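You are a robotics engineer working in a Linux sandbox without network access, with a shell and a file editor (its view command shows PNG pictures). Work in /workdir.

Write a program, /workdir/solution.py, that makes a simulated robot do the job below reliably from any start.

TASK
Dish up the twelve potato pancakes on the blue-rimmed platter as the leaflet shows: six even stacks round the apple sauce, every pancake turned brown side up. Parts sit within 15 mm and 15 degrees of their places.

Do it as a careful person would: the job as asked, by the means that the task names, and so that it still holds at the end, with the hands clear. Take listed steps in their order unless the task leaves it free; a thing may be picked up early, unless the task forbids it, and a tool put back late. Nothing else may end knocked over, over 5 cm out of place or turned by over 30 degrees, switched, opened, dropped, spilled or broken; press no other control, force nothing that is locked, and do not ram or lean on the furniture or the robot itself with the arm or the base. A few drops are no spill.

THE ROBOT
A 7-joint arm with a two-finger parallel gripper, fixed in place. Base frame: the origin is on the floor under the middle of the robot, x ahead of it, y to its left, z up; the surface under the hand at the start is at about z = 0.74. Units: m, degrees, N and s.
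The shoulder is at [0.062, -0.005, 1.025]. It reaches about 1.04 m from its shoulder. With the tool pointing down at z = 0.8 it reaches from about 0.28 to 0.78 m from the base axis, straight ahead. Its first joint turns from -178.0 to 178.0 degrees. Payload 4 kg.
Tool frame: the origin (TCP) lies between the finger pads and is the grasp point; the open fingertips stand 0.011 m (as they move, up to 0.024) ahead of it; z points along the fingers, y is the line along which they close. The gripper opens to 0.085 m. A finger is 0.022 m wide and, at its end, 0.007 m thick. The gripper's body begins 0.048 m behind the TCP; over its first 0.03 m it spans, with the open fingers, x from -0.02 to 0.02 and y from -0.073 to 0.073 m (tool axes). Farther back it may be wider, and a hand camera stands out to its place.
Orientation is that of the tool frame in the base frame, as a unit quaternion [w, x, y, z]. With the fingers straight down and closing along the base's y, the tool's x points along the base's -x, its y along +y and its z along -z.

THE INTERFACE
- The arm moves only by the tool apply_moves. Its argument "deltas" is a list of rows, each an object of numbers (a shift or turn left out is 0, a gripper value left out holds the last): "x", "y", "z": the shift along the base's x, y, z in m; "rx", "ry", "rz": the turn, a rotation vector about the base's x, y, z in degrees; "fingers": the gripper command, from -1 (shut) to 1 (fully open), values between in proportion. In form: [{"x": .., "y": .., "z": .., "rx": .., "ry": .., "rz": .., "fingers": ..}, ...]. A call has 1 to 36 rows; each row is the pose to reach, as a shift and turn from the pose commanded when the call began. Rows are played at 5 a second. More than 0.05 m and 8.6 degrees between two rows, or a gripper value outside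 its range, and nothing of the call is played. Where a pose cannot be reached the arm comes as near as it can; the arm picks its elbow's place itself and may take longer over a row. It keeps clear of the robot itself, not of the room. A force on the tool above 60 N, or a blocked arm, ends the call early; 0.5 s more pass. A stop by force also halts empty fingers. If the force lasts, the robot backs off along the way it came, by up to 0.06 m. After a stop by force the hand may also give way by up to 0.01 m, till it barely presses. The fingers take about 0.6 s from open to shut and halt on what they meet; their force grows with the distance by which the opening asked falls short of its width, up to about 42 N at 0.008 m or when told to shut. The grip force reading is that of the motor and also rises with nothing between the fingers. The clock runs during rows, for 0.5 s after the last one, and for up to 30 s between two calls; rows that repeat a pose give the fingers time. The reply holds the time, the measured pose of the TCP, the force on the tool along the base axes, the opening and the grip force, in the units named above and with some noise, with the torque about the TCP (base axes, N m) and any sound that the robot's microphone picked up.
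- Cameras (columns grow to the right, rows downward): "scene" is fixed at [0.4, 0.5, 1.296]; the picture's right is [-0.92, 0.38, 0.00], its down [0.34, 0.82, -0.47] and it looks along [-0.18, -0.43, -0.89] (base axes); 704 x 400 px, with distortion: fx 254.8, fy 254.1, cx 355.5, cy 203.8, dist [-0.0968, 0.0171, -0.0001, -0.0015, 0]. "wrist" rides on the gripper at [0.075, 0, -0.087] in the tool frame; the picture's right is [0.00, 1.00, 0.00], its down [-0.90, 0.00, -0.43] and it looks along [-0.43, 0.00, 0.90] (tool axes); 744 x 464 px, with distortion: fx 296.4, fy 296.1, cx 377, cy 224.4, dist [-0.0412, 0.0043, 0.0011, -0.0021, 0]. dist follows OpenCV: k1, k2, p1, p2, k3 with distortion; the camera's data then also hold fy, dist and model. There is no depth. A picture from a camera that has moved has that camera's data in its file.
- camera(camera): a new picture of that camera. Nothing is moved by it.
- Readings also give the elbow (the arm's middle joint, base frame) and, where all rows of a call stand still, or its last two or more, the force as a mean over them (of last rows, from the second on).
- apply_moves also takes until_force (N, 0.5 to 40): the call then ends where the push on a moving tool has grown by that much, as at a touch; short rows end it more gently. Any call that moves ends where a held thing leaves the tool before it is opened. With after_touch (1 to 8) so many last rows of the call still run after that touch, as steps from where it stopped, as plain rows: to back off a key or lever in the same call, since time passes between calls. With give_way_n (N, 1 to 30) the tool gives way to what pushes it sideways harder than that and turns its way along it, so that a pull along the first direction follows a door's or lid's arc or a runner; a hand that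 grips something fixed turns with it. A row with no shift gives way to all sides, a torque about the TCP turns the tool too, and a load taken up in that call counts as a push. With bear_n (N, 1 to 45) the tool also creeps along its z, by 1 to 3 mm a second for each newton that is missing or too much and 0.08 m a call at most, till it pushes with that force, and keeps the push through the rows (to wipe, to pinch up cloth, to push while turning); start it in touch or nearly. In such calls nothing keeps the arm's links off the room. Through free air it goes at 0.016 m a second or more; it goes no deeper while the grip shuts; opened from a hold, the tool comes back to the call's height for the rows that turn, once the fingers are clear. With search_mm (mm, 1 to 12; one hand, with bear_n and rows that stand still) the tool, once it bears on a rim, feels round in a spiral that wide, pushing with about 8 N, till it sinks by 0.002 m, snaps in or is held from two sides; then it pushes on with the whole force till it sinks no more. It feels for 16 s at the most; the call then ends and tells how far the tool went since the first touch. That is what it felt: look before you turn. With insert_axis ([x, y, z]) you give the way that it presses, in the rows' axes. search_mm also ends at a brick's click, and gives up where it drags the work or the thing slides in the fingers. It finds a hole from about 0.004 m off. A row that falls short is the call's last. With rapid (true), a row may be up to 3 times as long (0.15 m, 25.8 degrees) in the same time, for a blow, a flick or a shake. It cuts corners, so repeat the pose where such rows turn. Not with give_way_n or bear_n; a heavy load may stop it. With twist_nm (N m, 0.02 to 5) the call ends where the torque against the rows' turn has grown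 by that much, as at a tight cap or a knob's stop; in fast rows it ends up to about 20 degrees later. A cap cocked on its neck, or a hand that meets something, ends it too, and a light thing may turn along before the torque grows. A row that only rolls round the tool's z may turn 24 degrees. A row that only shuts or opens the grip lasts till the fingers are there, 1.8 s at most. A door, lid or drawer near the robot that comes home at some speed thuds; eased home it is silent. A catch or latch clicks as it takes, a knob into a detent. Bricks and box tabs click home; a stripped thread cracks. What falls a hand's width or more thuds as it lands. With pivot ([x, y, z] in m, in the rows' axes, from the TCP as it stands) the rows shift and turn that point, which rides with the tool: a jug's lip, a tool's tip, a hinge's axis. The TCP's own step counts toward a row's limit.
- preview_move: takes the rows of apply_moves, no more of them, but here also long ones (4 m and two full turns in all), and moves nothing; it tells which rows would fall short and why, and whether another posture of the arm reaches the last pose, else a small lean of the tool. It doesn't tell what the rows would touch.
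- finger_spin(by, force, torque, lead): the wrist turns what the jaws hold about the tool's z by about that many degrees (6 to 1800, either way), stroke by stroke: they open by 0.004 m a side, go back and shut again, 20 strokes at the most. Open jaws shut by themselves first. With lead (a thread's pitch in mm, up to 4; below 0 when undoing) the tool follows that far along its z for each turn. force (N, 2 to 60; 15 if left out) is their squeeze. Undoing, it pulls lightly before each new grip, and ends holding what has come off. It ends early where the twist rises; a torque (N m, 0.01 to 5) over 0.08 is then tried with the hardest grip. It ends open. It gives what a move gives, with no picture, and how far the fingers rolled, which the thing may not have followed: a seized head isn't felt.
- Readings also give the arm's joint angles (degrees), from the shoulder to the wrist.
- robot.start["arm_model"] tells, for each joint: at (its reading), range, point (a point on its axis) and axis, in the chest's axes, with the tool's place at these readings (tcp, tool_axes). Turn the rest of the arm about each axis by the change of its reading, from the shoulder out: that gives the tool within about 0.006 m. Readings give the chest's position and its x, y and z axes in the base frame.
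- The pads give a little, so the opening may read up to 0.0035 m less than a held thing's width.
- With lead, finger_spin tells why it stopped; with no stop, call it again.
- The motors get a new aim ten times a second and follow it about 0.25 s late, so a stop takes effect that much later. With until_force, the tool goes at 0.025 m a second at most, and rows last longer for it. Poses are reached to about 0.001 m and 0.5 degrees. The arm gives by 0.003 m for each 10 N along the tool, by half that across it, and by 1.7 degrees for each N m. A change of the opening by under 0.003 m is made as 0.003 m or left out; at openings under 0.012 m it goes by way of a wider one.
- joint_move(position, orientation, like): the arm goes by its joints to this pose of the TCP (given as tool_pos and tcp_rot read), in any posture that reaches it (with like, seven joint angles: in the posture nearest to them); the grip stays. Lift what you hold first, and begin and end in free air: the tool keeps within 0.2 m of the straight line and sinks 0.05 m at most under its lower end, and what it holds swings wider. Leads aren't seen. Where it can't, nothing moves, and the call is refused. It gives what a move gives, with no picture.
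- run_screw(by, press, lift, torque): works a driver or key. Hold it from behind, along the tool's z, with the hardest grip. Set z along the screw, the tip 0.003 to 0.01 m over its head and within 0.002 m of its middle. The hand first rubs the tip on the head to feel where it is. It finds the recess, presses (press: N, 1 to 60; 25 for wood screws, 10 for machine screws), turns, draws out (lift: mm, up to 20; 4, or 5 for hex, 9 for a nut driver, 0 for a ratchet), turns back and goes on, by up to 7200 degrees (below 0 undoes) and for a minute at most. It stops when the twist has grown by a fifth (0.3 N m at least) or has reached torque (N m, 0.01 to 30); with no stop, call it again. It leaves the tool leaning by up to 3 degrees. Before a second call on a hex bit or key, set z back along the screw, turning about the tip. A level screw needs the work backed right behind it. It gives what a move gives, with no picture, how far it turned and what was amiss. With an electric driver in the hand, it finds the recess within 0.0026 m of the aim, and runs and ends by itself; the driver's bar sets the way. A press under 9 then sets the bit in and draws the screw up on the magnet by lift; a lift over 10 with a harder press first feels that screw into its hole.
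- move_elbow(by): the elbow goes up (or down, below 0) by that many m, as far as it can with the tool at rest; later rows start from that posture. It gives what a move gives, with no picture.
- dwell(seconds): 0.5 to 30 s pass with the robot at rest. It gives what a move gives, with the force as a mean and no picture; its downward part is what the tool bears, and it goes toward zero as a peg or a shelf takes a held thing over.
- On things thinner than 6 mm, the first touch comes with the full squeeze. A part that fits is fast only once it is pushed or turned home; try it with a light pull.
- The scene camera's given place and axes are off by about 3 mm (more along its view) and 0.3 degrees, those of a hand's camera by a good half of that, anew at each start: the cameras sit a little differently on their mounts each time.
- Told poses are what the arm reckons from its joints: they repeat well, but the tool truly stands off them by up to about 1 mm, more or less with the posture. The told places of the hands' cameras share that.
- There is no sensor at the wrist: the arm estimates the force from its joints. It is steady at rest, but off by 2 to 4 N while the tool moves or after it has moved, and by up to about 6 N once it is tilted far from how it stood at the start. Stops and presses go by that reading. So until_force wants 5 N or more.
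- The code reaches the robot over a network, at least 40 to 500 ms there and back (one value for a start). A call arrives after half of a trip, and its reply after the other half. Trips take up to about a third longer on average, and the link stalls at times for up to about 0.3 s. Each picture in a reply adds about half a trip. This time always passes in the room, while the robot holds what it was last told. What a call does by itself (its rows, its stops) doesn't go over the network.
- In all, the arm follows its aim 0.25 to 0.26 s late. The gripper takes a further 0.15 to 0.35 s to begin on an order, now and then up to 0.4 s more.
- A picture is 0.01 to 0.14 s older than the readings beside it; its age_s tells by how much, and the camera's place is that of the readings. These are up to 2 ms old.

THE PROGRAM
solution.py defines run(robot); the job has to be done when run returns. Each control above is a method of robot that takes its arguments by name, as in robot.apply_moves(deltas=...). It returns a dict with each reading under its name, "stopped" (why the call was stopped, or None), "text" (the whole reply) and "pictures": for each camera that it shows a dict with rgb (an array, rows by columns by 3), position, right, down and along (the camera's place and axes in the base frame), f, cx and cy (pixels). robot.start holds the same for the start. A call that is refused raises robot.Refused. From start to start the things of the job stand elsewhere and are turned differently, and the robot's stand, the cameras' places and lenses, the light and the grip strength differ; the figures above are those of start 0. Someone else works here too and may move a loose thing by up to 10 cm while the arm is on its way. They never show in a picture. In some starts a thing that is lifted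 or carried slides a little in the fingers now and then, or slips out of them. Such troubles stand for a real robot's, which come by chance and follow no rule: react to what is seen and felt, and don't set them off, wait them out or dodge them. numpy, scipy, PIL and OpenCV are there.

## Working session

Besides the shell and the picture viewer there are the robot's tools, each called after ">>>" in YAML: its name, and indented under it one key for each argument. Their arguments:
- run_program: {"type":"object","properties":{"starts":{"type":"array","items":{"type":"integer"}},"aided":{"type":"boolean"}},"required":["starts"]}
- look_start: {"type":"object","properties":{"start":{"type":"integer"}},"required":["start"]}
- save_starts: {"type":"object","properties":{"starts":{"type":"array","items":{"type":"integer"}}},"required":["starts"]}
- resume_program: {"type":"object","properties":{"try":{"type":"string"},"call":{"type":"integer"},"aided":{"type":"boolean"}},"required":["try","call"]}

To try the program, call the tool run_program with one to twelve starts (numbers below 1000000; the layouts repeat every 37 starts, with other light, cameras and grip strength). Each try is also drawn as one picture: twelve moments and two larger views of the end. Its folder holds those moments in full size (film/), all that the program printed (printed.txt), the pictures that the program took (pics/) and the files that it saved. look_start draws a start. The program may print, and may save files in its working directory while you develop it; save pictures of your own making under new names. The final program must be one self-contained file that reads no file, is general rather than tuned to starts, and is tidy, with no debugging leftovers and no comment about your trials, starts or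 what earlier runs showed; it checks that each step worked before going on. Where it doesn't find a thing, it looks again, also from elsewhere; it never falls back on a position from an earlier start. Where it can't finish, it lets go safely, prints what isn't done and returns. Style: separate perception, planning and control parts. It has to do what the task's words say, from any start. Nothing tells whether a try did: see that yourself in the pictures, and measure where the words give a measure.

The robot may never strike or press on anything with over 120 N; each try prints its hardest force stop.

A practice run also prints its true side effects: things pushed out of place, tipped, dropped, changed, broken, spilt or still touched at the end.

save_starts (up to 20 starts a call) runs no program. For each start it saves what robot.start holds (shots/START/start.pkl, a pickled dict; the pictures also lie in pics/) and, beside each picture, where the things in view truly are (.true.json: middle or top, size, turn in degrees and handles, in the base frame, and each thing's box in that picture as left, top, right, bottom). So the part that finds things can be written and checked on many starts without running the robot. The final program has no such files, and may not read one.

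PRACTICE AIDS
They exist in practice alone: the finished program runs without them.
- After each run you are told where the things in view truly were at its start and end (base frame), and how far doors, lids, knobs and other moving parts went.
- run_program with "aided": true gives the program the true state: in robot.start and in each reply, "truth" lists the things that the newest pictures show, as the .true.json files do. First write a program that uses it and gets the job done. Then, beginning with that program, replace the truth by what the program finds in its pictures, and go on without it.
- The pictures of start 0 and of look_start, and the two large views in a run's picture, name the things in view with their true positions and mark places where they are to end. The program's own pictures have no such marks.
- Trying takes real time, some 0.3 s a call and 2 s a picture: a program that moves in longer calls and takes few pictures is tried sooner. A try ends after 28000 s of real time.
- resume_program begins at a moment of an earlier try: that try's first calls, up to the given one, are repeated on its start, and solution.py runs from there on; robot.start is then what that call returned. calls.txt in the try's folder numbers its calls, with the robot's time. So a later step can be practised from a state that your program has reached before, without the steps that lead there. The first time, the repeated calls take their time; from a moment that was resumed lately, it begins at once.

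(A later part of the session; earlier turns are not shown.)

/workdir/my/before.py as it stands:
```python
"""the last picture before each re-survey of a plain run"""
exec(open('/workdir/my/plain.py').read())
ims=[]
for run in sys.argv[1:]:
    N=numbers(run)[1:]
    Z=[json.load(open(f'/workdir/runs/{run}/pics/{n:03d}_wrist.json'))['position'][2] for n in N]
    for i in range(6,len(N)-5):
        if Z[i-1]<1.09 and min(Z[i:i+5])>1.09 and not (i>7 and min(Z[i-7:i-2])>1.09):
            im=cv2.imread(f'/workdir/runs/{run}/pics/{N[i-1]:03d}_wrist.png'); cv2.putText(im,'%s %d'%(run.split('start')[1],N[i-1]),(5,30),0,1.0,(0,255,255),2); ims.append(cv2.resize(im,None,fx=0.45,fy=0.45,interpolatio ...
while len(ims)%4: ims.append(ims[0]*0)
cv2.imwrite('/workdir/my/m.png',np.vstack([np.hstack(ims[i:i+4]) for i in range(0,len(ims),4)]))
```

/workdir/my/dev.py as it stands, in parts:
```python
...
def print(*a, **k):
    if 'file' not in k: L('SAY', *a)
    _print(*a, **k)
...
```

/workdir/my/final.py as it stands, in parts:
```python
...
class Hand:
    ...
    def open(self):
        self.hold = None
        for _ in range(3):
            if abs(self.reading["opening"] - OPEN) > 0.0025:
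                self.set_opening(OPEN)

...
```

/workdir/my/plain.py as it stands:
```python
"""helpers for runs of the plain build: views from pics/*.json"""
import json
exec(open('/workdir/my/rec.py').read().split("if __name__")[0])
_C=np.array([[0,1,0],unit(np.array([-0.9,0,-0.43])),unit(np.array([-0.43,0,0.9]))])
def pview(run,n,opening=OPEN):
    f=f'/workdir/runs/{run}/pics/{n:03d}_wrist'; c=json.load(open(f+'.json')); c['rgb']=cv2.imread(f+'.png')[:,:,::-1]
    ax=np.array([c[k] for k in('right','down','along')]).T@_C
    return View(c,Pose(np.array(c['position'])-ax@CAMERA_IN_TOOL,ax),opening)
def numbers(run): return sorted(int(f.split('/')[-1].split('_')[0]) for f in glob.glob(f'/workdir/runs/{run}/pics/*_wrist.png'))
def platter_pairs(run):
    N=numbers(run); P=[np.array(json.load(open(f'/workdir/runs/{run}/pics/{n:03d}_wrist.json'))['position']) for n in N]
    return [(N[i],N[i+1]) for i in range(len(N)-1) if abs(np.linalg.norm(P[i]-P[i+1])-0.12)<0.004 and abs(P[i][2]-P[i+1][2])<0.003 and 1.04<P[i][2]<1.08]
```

```bash
cd /workdir; cp -r my/src my/src_023; python3 my/ringview.py '023*'; cp my/m.png my/m1.png; python3 my/before.py 023_start43 023_start45; python3 my/surveys.py 023_start43 | cut -c1-520
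```

```text
[5, 8, 10, 12, 15] 12.7 total 12 leaflet (array([637., 454., 740.]), 32)
     [704.  39. 746.] B t0 m0.13 v4; [586.  77. 767.] P t9 m0.16 v3; [628. -33. 746.] B t0 m0.18 v3; [269. 559. 764.] P t0 m0.16 v5; [461.  71. 764.] P t0 m0.16 v2; [143. 428. 764.] P t0 m0.13 v2; [189. 640. 764.] B t0 m0.12 v5; [206. 494. 764.] B t0 m0.15 v3; [522. 137. 764.] B t0 m0.20 v3; [584. 202. 764.] B t0 m0.17 v4; [141. 556. 764.] P t0 m0.14 v3; [ 78. 491. 764.] B t0 m0.08 v2
[109, 111, 114, 116, 118] 194.2 total 12 leaflet (array([637., 454., 740.]), 32)
     [703.  40. 746.] B t0 m0.14 v4; [627. -33. 746.] B t0 m0.17 v3; [586.  75. 764.] P t0 m0.24 v3; [143. 428. 764.] P t0 m0.15 v2; [460.  71. 764.] P t0 m0.23 v2; [189. 640. 764.] B t0 m0.18 v5; [ 78. 491. 764.] B t0 m0.09 v2; [268. 559. 764.] P t0 m0.19 v5; [140. 557. 764.] P t0 m0.30 v4; [196. 523. 764.] B t0 m0.29 v4
[243, 245, 247, 249, 251] 430.3 total 12 leaflet (array([637., 454., 740.]), 32)
     [586.  75. 764.] P t0 m0.23 v3; [144. 428. 764.] P t0 m0.13 v2; [269. 559. 764.] P t0 m0.16 v5; [460.  71. 764.] P t0 m0.22 v2; [141. 557. 764.] P t0 m0.14 v4; [483. 223. 766.] B t8 m0.23 v2
[274, 276, 278, 280, 283] 491.2 total 12 leaflet (array([637., 454., 740.]), 32)
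     [269. 559. 764.] P t0 m0.16 v5; [144. 428. 764.] P t0 m0.14 v2; [461.  71. 764.] P t0 m0.18 v2; [586.  75. 764.] P t0 m0.21 v3; [141. 557. 764.] P t0 m0.16 v4; [483. 223. 765.] B t6 m0.23 v2
[305, 308, 310, 312, 314] 541.8 total 12 leaflet (array([637., 454., 740.]), 32)
     [587.  75. 764.] P t0 m0.17 v3; [144. 428. 764.] P t0 m0.13 v2; [460.  71. 764.] P t0 m0.14 v2; [269. 559. 764.] P t0 m0.17 v5; [141. 557. 764.] P t0 m0.14 v4; [484. 222. 767.] B t8 m0.29 v3
[337, 339, 341, 344, 346] 602.6 total 12 leaflet (array([637., 454., 740.]), 32)
     [587.  75. 764.] P t0 m0.19 v3; [269. 559. 764.] P t0 m0.20 v5; [143. 428. 764.] P t0 m0.18 v2; [461.  71. 764.] P t0 m0.14 v2; [141. 557. 764.] P t0 m0.18 v4; [482. 224. 766.] B t8 m0.27 v2
```

View /workdir/my/m1.png

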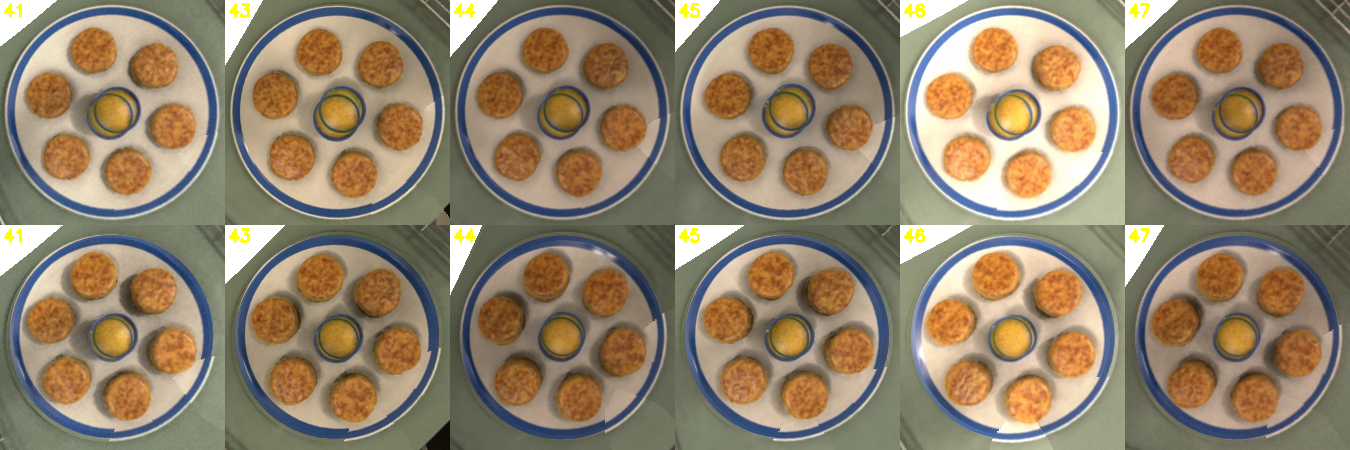

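View /workdir/my/m.png

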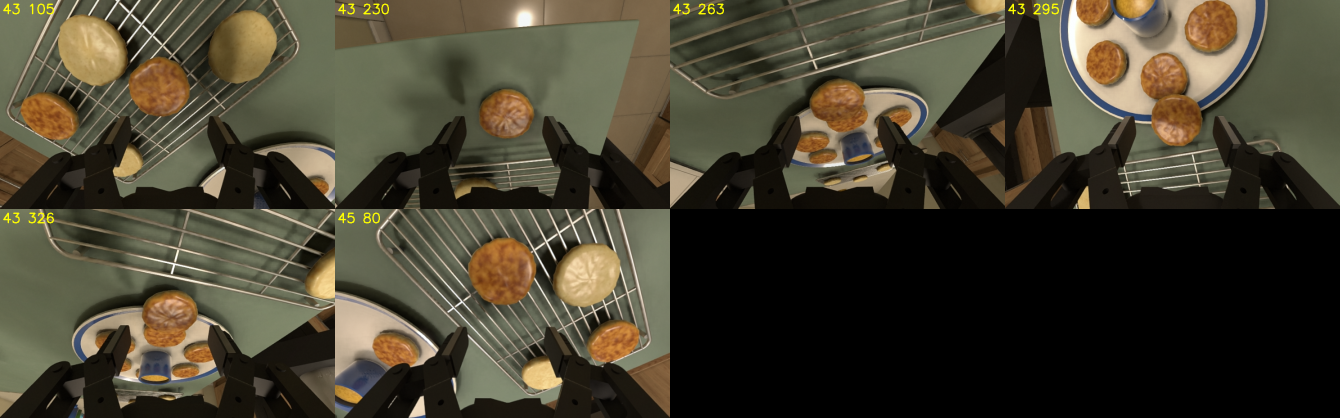

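>>> run_program:
  starts: [48,49,50,53,54,55]

```text
start 48: the program ran to its end; ended at 850 s after 410 calls; force stops 0; side effects: none; picture: runs/024_start48/film.png
truly, at the start (base frame, m): round platter middle [0.465, 0.235, 0.748], turned -51.0 degrees; apple sauce cup middle [0.692, 0.275, 0.76], turned -42.0 degrees; fried potato pancake middle [0.147, 0.423, 0.764], turned -31.0 degrees; fried potato pancake middle [0.233, 0.331, 0.764], turned 1.0 degrees; fried potato pancake middle [0.234, 0.458, 0.764], turned 48.0 degrees; fried potato pancake middle [0.297, 0.393, 0.764], turned 95.0 degrees; fried potato pancake middle [0.269, 0.542, 0.764], turned -132.0 degrees; fried potato pancake middle [0.362, 0.456, 0.764], turned -171.0 degrees; fried potato pancake middle [0.591, 0.04, 0.764], turned -122.0 degrees; fried potato pancake middle [0.655, -0.023, 0.764], turned -75.0 degrees; fried potato pancake middle [0.654, 0.105, 0.764], turned -28.0 degrees; fried potato pancake middle [0.718, 0.042, 0.764], turned 19.0 degrees; fried potato pancake middle [0.716, 0.169, 0.764], turned 66.0 degrees; fried potato pancake middle [0.8, 0.087, 0.764], turned -136.0 degrees; draining rack middle [0.266, 0.426, 0.749], turned -46.0 degrees
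truly, at the end (base frame, m): round platter middle [0.465, 0.235, 0.748], turned -51.0 degrees; apple sauce cup middle [0.465, 0.236, 0.766], turned 7.0 degrees; fried potato pancake middle [0.408, 0.292, 0.764], turned -92.0 degrees; fried potato pancake middle [0.388, 0.213, 0.764], turned 43.0 degrees; fried potato pancake middle [0.446, 0.157, 0.764], turned 66.0 degrees; fried potato pancake middle [0.407, 0.292, 0.752], turned 66.0 degrees; fried potato pancake middle [0.485, 0.314, 0.752], turned -151.0 degrees; fried potato pancake middle [0.484, 0.314, 0.764], turned -122.0 degrees; fried potato pancake middle [0.525, 0.178, 0.764], turned -48.0 degrees; fried potato pancake middle [0.446, 0.158, 0.752], turned -24.0 degrees; fried potato pancake middle [0.524, 0.179, 0.752], turned 1.0 degrees; fried potato pancake middle [0.543, 0.257, 0.764], turned 14.0 degrees; fried potato pancake middle [0.543, 0.257, 0.752], turned 76.0 degrees; fried potato pancake middle [0.388, 0.214, 0.752], turned 4.0 degrees; draining rack middle [0.686, 0.073, 0.749], turned -44.0 degrees; draining rack middle [0.266, 0.426, 0.749], turned -46.0 degrees
Done: six stacks round the apple sauce.

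start 49: the program ran to its end; ended at 847 s after 404 calls; force stops 0; side effects: none; picture: runs/024_start49/film.png
truly, at the start (base frame, m): round platter middle [0.402, 0.411, 0.748], turned -49.0 degrees; apple sauce cup middle [0.592, 0.422, 0.76], turned -38.0 degrees; fried potato pancake middle [0.097, 0.587, 0.764], turned -50.0 degrees; fried potato pancake middle [0.155, 0.518, 0.764], turned -3.0 degrees; fried potato pancake middle [0.165, 0.645, 0.764], turned 44.0 degrees; fried potato pancake middle [0.224, 0.577, 0.764], turned 91.0 degrees; fried potato pancake middle [0.22, 0.746, 0.764], turned 39.0 degrees; fried potato pancake middle [0.292, 0.635, 0.764], turned -175.0 degrees; fried potato pancake middle [0.516, 0.184, 0.764], turned -123.0 degrees; fried potato pancake middle [0.58, 0.121, 0.764], turned -76.0 degrees; fried potato pancake middle [0.579, 0.248, 0.764], turned -29.0 degrees; fried potato pancake middle [0.643, 0.185, 0.764], turned 18.0 degrees; fried potato pancake middle [0.643, 0.312, 0.764], turned 65.0 degrees; fried potato pancake middle [0.653, 0.064, 0.746], turned -44.0 degrees; draining rack middle [0.194, 0.611, 0.749], turned -50.0 degrees
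truly, at the end (base frame, m): round platter middle [0.402, 0.411, 0.748], turned -49.0 degrees; apple sauce cup middle [0.401, 0.412, 0.766], turned -28.0 degrees; fried potato pancake middle [0.322, 0.391, 0.752], turned -98.0 degrees; fried potato pancake middle [0.42, 0.488, 0.764], turned -19.0 degrees; fried potato pancake middle [0.321, 0.392, 0.764], turned 65.0 degrees; fried potato pancake middle [0.344, 0.469, 0.752], turned 61.0 degrees; fried potato pancake middle [0.422, 0.489, 0.752], turned 49.0 degrees; fried potato pancake middle [0.344, 0.47, 0.764], turned 24.0 degrees; fried potato pancake middle [0.379, 0.334, 0.764], turned -176.0 degrees; fried potato pancake middle [0.379, 0.333, 0.752], turned -25.0 degrees; fried potato pancake middle [0.459, 0.353, 0.752], turned 1.0 degrees; fried potato pancake middle [0.48, 0.433, 0.764], turned 39.0 degrees; fried potato pancake middle [0.48, 0.433, 0.752], turned 75.0 degrees; fried potato pancake middle [0.459, 0.353, 0.764], turned -33.0 degrees; draining rack middle [0.611, 0.217, 0.749], turned -45.0 degrees; draining rack middle [0.194, 0.611, 0.749], turned -50.0 degrees
Done: six stacks round the apple sauce.

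start 50: the program ran to its end; ended at 912 s after 453 calls; force stops 0; side effects: none; picture: runs/024_start50/film.png
truly, at the start (base frame, m): round platter middle [0.445, 0.376, 0.748], turned -136.0 degrees; apple sauce cup middle [0.654, 0.444, 0.76], turned -36.0 degrees; fried potato pancake middle [0.142, 0.561, 0.764], turned -53.0 degrees; fried potato pancake middle [0.196, 0.489, 0.764], turned -6.0 degrees; fried potato pancake middle [0.213, 0.615, 0.764], turned 41.0 degrees; fried potato pancake middle [0.276, 0.528, 0.764], turned -147.0 degrees; fried potato pancake middle [0.316, 0.72, 0.759], turned 128.0 degrees; fried potato pancake middle [0.34, 0.598, 0.764], turned -178.0 degrees; fried potato pancake middle [0.535, 0.17, 0.764], turned -133.0 degrees; fried potato pancake middle [0.6, 0.078, 0.764], turned -175.0 degrees; fried potato pancake middle [0.609, 0.222, 0.764], turned -39.0 degrees; fried potato pancake middle [0.661, 0.149, 0.764], turned 8.0 degrees; fried potato pancake middle [0.682, 0.274, 0.764], turned 55.0 degrees; fried potato pancake middle [0.754, 0.208, 0.764], turned 118.0 degrees; draining rack middle [0.635, 0.186, 0.749], turned -55.0 degrees; draining rack middle [0.241, 0.579, 0.749], turned -53.0 degrees
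truly, at the end (base frame, m): round platter middle [0.445, 0.376, 0.748], turned -136.0 degrees; apple sauce cup middle [0.445, 0.378, 0.766], turned -70.0 degrees; fried potato pancake middle [0.365, 0.356, 0.752], turned -122.0 degrees; fried potato pancake middle [0.366, 0.357, 0.764], turned 108.0 degrees; fried potato pancake middle [0.522, 0.398, 0.764], turned 56.0 degrees; fried potato pancake middle [0.388, 0.433, 0.752], turned -176.0 degrees; fried potato pancake middle [0.388, 0.434, 0.764], turned 42.0 degrees; fried potato pancake middle [0.466, 0.454, 0.764], turned 42.0 degrees; fried potato pancake middle [0.503, 0.32, 0.764], turned 171.0 degrees; fried potato pancake middle [0.424, 0.298, 0.752], turned -148.0 degrees; fried potato pancake middle [0.503, 0.32, 0.752], turned -48.0 degrees; fried potato pancake middle [0.425, 0.298, 0.764], turned 59.0 degrees; fried potato pancake middle [0.523, 0.396, 0.752], turned 78.0 degrees; fried potato pancake middle [0.466, 0.453, 0.752], turned 158.0 degrees; draining rack middle [0.635, 0.186, 0.749], turned -55.0 degrees; draining rack middle [0.24, 0.579, 0.749], turned -53.0 degrees
Looking again, because the load slipped out of the fingers.
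Looking again, because the thing to take is not where it was seen.
Done: six stacks round the apple sauce.

start 53: the program ran to its end; ended at 795 s after 410 calls; force stops 0; side effects: none; picture: runs/024_start53/film.png
truly, at the start (base frame, m): round platter middle [0.48, 0.345, 0.748], turned -50.0 degrees; apple sauce cup middle [0.665, 0.37, 0.76], turned -27.0 degrees; fried potato pancake middle [0.135, 0.481, 0.764], turned -51.0 degrees; fried potato pancake middle [0.192, 0.412, 0.764], turned -4.0 degrees; fried potato pancake middle [0.204, 0.538, 0.764], turned 43.0 degrees; fried potato pancake middle [0.261, 0.469, 0.764], turned 90.0 degrees; fried potato pancake middle [0.305, 0.626, 0.764], turned -157.0 degrees; fried potato pancake middle [0.331, 0.526, 0.764], turned -176.0 degrees; fried potato pancake middle [0.546, 0.094, 0.764], turned -120.0 degrees; fried potato pancake middle [0.781, 0.047, 0.746], turned -8.0 degrees; fried potato pancake middle [0.607, 0.16, 0.764], turned -26.0 degrees; fried potato pancake middle [0.673, 0.1, 0.764], turned 21.0 degrees; fried potato pancake middle [0.681, 0.238, 0.764], turned 135.0 degrees; fried potato pancake middle [0.696, -0.041, 0.746], turned 66.0 degrees; draining rack middle [0.233, 0.504, 0.749], turned -51.0 degrees
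truly, at the end (base frame, m): round platter middle [0.48, 0.345, 0.748], turned -50.0 degrees; apple sauce cup middle [0.48, 0.346, 0.766], turned -48.0 degrees; fried potato pancake middle [0.499, 0.423, 0.752], turned -72.0 degrees; fried potato pancake middle [0.401, 0.324, 0.764], turned 111.0 degrees; fried potato pancake middle [0.499, 0.424, 0.764], turned 83.0 degrees; fried potato pancake middle [0.422, 0.402, 0.752], turned 61.0 degrees; fried potato pancake middle [0.402, 0.323, 0.752], turned 162.0 degrees; fried potato pancake middle [0.422, 0.403, 0.764], turned 97.0 degrees; fried potato pancake middle [0.461, 0.27, 0.764], turned -28.0 degrees; fried potato pancake middle [0.459, 0.267, 0.752], turned 72.0 degrees; fried potato pancake middle [0.538, 0.289, 0.752], turned 4.0 degrees; fried potato pancake middle [0.557, 0.369, 0.764], turned 34.0 degrees; fried potato pancake middle [0.558, 0.368, 0.752], turned 145.0 degrees; fried potato pancake middle [0.539, 0.289, 0.764], turned 77.0 degrees; draining rack middle [0.64, 0.13, 0.749], turned -42.0 degrees; draining rack middle [0.233, 0.504, 0.749], turned -51.0 degrees
Done: six stacks round the apple sauce.

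start 54: the program ran to its end; ended at 973 s after 408 calls; force stops 0; side effects: none; picture: runs/024_start54/film.png
truly, at the start (base frame, m): round platter middle [0.473, 0.221, 0.748], turned 49.0 degrees; apple sauce cup middle [0.682, 0.279, 0.76], turned -45.0 degrees; fried potato pancake middle [0.144, 0.475, 0.764], turned -79.0 degrees; fried potato pancake middle [0.239, 0.38, 0.764], turned -14.0 degrees; fried potato pancake middle [0.274, 0.502, 0.764], turned 33.0 degrees; fried potato pancake middle [0.318, 0.423, 0.764], turned 80.0 degrees; fried potato pancake middle [0.327, 0.594, 0.76], turned 47.0 degrees; fried potato pancake middle [0.397, 0.467, 0.764], turned 174.0 degrees; fried potato pancake middle [0.595, 0.06, 0.764], turned -123.0 degrees; fried potato pancake middle [0.658, -0.004, 0.764], turned -76.0 degrees; fried potato pancake middle [0.836, 0.158, 0.757], turned -91.0 degrees; fried potato pancake middle [0.723, 0.059, 0.764], turned 18.0 degrees; fried potato pancake middle [0.645, 0.169, 0.764], turned 75.0 degrees; fried potato pancake middle [0.773, -0.03, 0.746], turned 31.0 degrees; draining rack middle [0.296, 0.463, 0.749], turned -61.0 degrees
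truly, at the end (base frame, m): round platter middle [0.473, 0.221, 0.748], turned 49.0 degrees; apple sauce cup middle [0.474, 0.225, 0.766], turned -85.0 degrees; fried potato pancake middle [0.417, 0.281, 0.764], turned -118.0 degrees; fried potato pancake middle [0.393, 0.204, 0.764], turned -76.0 degrees; fried potato pancake middle [0.452, 0.145, 0.764], turned 76.0 degrees; fried potato pancake middle [0.416, 0.281, 0.752], turned 53.0 degrees; fried potato pancake middle [0.396, 0.203, 0.752], turned 115.0 degrees; fried potato pancake middle [0.493, 0.302, 0.764], turned 75.0 degrees; fried potato pancake middle [0.533, 0.167, 0.764], turned -84.0 degrees; fried potato pancake middle [0.533, 0.165, 0.752], turned -48.0 degrees; fried potato pancake middle [0.451, 0.145, 0.752], turned -45.0 degrees; fried potato pancake middle [0.549, 0.247, 0.764], turned 19.0 degrees; fried potato pancake middle [0.551, 0.246, 0.752], turned 87.0 degrees; fried potato pancake middle [0.493, 0.302, 0.752], turned -11.0 degrees; draining rack middle [0.691, 0.091, 0.749], turned -45.0 degrees; draining rack middle [0.296, 0.463, 0.749], turned -61.0 degrees
Done: six stacks round the apple sauce.

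start 55: the program ran to its end; ended at 1045 s after 436 calls; force stops 0; side effects: none; picture: runs/024_start55/film.png
truly, at the start (base frame, m): round platter middle [0.434, 0.294, 0.748], turned -45.0 degrees; apple sauce cup middle [0.647, 0.315, 0.76], turned -45.0 degrees; fried potato pancake middle [0.059, 0.388, 0.757], turned -10.0 degrees; fried potato pancake middle [0.173, 0.346, 0.764], turned -3.0 degrees; fried potato pancake middle [0.184, 0.473, 0.764], turned 44.0 degrees; fried potato pancake middle [0.242, 0.404, 0.764], turned 91.0 degrees; fried potato pancake middle [0.252, 0.531, 0.764], turned 138.0 degrees; fried potato pancake middle [0.311, 0.463, 0.764], turned -175.0 degrees; fried potato pancake middle [0.51, 0.041, 0.764], turned -123.0 degrees; fried potato pancake middle [0.703, -0.037, 0.746], turned 167.0 degrees; fried potato pancake middle [0.574, 0.105, 0.764], turned -29.0 degrees; fried potato pancake middle [0.638, 0.042, 0.764], turned 18.0 degrees; fried potato pancake middle [0.661, 0.221, 0.76], turned -122.0 degrees; fried potato pancake middle [0.748, 0.093, 0.764], turned 116.0 degrees; draining rack middle [0.606, 0.074, 0.749], turned -45.0 degrees
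truly, at the end (base frame, m): round platter middle [0.434, 0.294, 0.748], turned -45.0 degrees; apple sauce cup middle [0.433, 0.295, 0.766], turned -35.0 degrees; fried potato pancake middle [0.354, 0.275, 0.764], turned -17.0 degrees; fried potato pancake middle [0.376, 0.351, 0.764], turned -29.0 degrees; fried potato pancake middle [0.452, 0.374, 0.764], turned 84.0 degrees; fried potato pancake middle [0.377, 0.352, 0.752], turned 62.0 degrees; fried potato pancake middle [0.453, 0.372, 0.752], turned 108.0 degrees; fried potato pancake middle [0.356, 0.275, 0.752], turned -105.0 degrees; fried potato pancake middle [0.492, 0.239, 0.764], turned -6.0 degrees; fried potato pancake middle [0.512, 0.317, 0.752], turned -144.0 degrees; fried potato pancake middle [0.51, 0.317, 0.764], turned -53.0 degrees; fried potato pancake middle [0.411, 0.215, 0.764], turned -177.0 degrees; fried potato pancake middle [0.491, 0.238, 0.752], turned -29.0 degrees; fried potato pancake middle [0.411, 0.215, 0.752], turned 48.0 degrees; draining rack middle [0.606, 0.074, 0.749], turned -45.0 degrees; draining rack middle [0.213, 0.439, 0.749], turned -50.0 degrees
Looking again, because the load slipped out of the fingers.
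Done: six stacks round the apple sauce.
```

```bash
cd /workdir; python3 my/ringview.py '024*'; md5sum solution.py runs/02[34]_*/solution.py | cut -c1-32 | sort | uniq -c; cmp solution.py my/final.py; grep -n "open(\|pickle\|truth\|import \|print(" solution.py; grep -n "#" solution.py | grep -v "====" ; awk 'length>120' solution.py | wc -l
python3 - <<'EOF'
import ast,re,collections
s=open('/workdir/solution.py').read(); t=ast.parse(s)
names=[n.name for n in ast.walk(t) if isinstance(n,(ast.FunctionDef,ast.ClassDef))]+[x.id for n in t.body if isinstance(n,ast.Assign) for tg in n.targets for x in ast.walk(tg) if isinstance(x,ast.Name)]
print('unused:',[n for n in set(names) if len(re.findall(r'\b'+n+r'\b',s))<2 and not n.startswith('__')])
EOF
cat runs/02[34]_*/printed.txt | sort | uniq -c; grep -lc slipped runs/02[34]_*/printed.txt
```

```text
     13 dafde9bc3f74159cb341868e530b9d84
11:from contextlib import suppress
12:from dataclasses import dataclass, field, replace
13:from functools import cache
15:import cv2
16:import numpy as np
17:from scipy.optimize import least_squares
18:from scipy.spatial.transform import Rotation
1249:    def open(self):
1450:        hand.open()
1494:        hand.open()
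1545:                print(f"Looking again, because {setback}.")
1551:        print("Not done: " + "; ".join(undone) + "." if undone else "Done: six stacks round the apple sauce.")
21:# Shared geometry
241:# Perception
244:FOOD_WARMTH = 0.26      # colour measures, all relative to the green of the table
249:CLEAR_GAIN = 0.05       # in misfit
250:ON_RIM_FROM = 0.092     # a pancake this far from the platter's middle is tilted by the rim
251:SAME_STACK = 0.012      # between the middles of its layers
252:MOST_SWELL = 2.0        # mm
253:SQUEEZED_LOOK = np.array([-0.001, 0.002, -1.0])     # how far a squeezed pancake seems to have slid
750:# Planning
753:CARRY_HEIGHT = TABLE + 0.078        # of a carried pancake's middle
756:TURN_OVER = 114.0                   # well past upright, so that the pancake tips the right way
757:TIP_DISTANCE = 0.018                # it lands this much nearer to the wrist than it was let go
759:TOUCHING = 2 * CAKE_RADIUS + 0.004  # between the middles of two pancakes
760:CARRY_COST = 8.0                    # for each m that a thing is carried
762:# The pads bear with their whole end or with a corner; slightly tilted, they would catch too little of the edge.
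1136:# Control
1139:CAKE_GRIP_OPENING = 0.0515      # squeezes with about 3 N, too little to crush a pancake
1275:# The job
1282:LONGEST_LEG = 130.0     # of any joint in one move
1299:    # ---- moving ----
1318:    # ---- looking ----
1408:    # ---- handling ----
1497:    # ---- deciding ----
0
unused: []
     12 Done: six stacks round the apple sauce.
      2 Looking again, because the fingers got no proper grip.
      4 Looking again, because the load slipped out of the fingers.
      3 Looking again, because the thing to take is not where it was seen.
runs/023_start43/printed.txt
runs/024_start50/printed.txt
runs/024_start55/printed.txt
```

View /workdir/my/m.png

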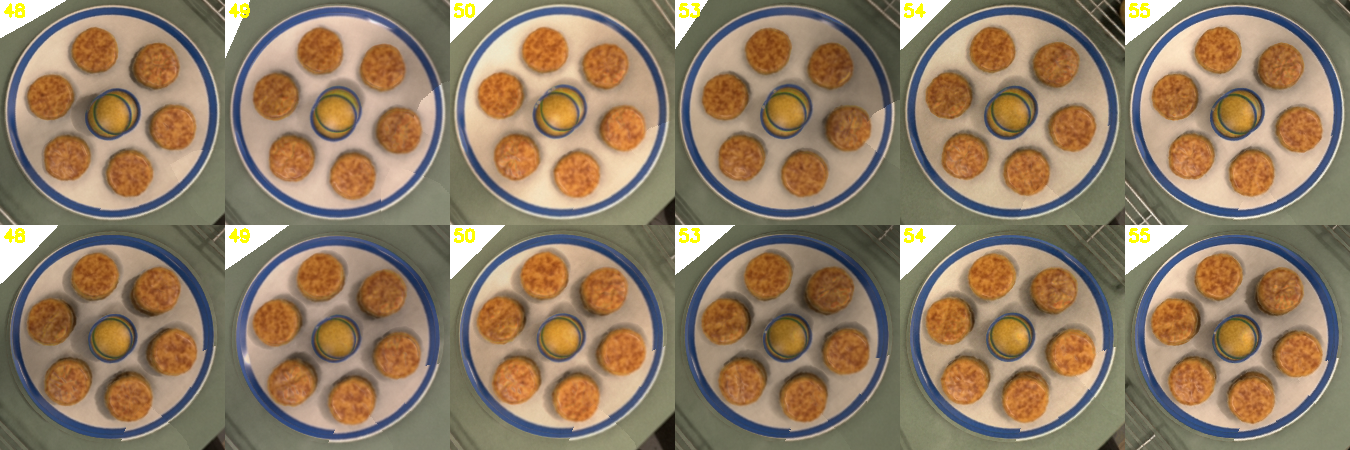

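View /workdir/runs/023_start43/film.png

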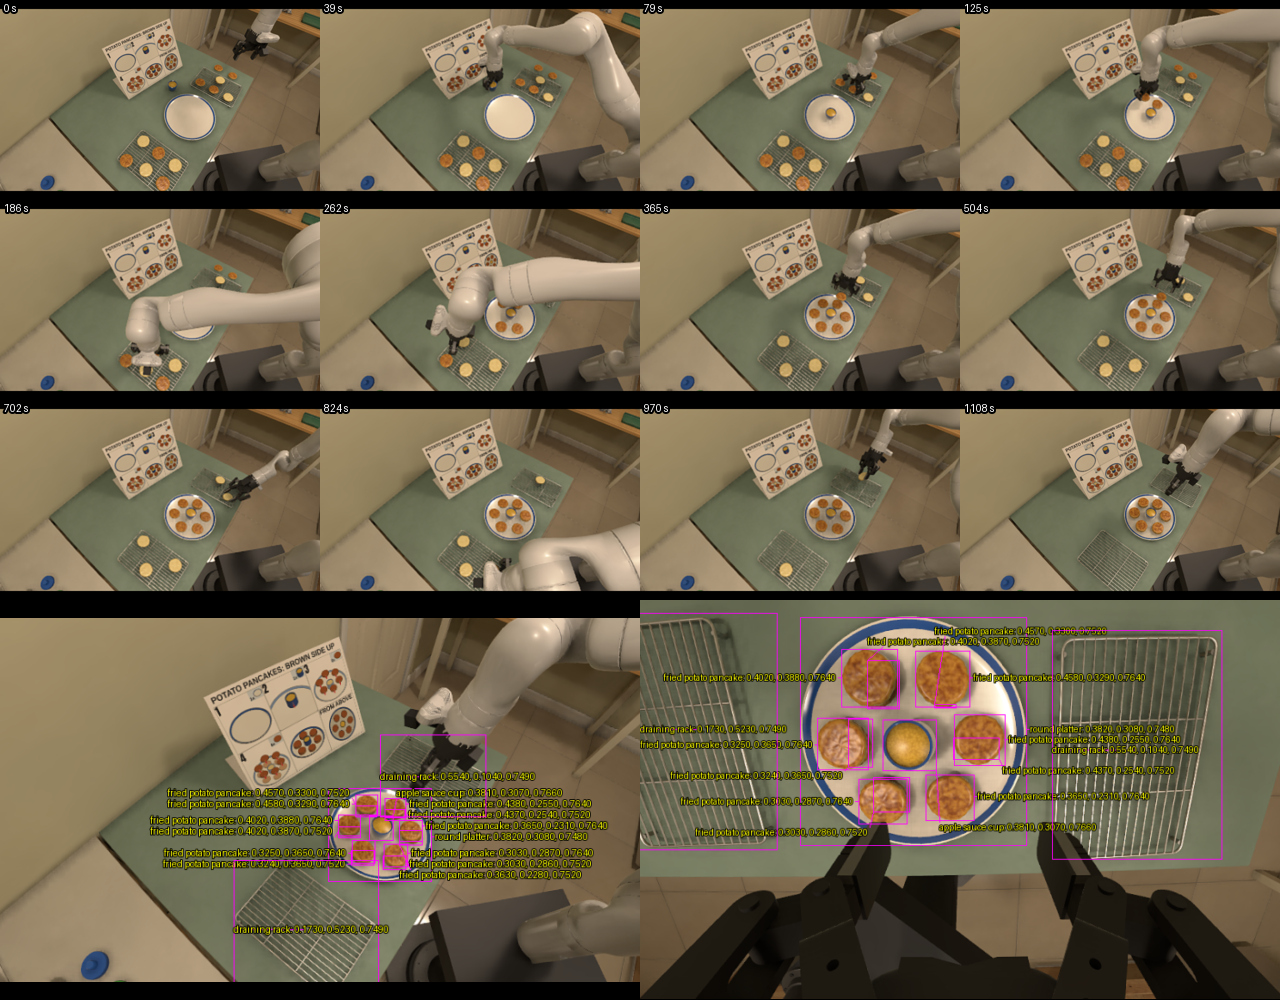

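```bash
cd /workdir; python3 - <<'EOF'
import numpy as np
# platter, cup, then the pancakes (mm), from the reports' "truly, at the end"
D={41:"433 301 434 301 454 379 357 281 415 222 376 359 454 380 377 359 492 247 415 223 512 324 511 323 357 281",
43:"382 308 381 307 303 286 325 365 303 287 324 365 402 387 402 388 365 231 437 254 438 255 458 329 457 330 363 228",
44:"400 388 401 389 343 446 323 367 381 311 343 445 422 467 423 468 457 333 323 367 479 410 478 409 380 311",
45:"527 301 528 299 471 356 452 278 605 321 469 357 451 278 549 378 585 245 605 321 508 222 509 220 585 246 547 376",
46:"538 261 538 262 558 341 480 320 458 241 480 319 459 241 558 342 516 185 516 185 595 204 618 284 617 283 596 203",
47:"430 331 430 332 351 308 369 390 409 254 370 389 354 310 449 411 488 274 409 253 488 274 507 353 507 353 449 410",
48:"465 235 465 236 408 292 388 213 446 157 407 292 485 314 484 314 525 178 446 158 524 179 543 257 543 257 388 214",
49:"402 411 401 412 322 391 420 488 321 392 344 469 422 489 344 470 379 334 379 333 459 353 480 433 480 433 459 353",
50:"445 376 445 378 365 356 366 357 522 398 388 433 388 434 466 454 503 320 424 298 503 320 425 298 523 396 466 453",
53:"480 345 480 346 499 423 401 324 499 424 422 402 402 323 422 403 461 270 459 267 538 289 557 369 558 368 539 289",
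54:"473 221 474 225 417 281 393 204 452 145 416 281 396 203 493 302 533 167 533 165 451 145 549 247 551 246 493 302",
55:"434 294 433 295 354 275 376 351 452 374 377 352 453 372 356 275 492 239 512 317 510 317 411 215 491 238 411 215"}
a=np.radians(15+60*np.arange(6)); S=81*np.c_[np.cos(a),np.sin(a)]
for s,t in D.items():
    P=np.array(t.split(),float).reshape(-1,2); d=np.linalg.norm((P[2:]-P[0])[:,None]-S,axis=2)
    print(s,'cup %.0f'%np.linalg.norm(P[1]-P[0]),'worst %.1f'%d.min(1).max(),np.bincount(d.argmin(1)))
EOF
```

```text
41 cup 1 worst 3.7 [2 2 2 2 2 1]
43 cup 1 worst 4.5 [2 2 2 2 2 2]
44 cup 1 worst 2.7 [2 2 2 2 2 1]
45 cup 2 worst 4.1 [2 2 2 2 2 2]
46 cup 1 worst 2.9 [2 2 2 2 2 2]
47 cup 1 worst 4.1 [2 2 2 2 2 2]
48 cup 1 worst 2.7 [2 2 2 2 2 2]
49 cup 1 worst 3.4 [2 2 2 2 2 2]
50 cup 2 worst 2.1 [2 2 2 2 2 2]
53 cup 1 worst 3.8 [2 2 2 2 2 2]
54 cup 4 worst 5.5 [2 2 2 2 2 2]
55 cup 1 worst 3.4 [2 2 2 2 2 2]
```

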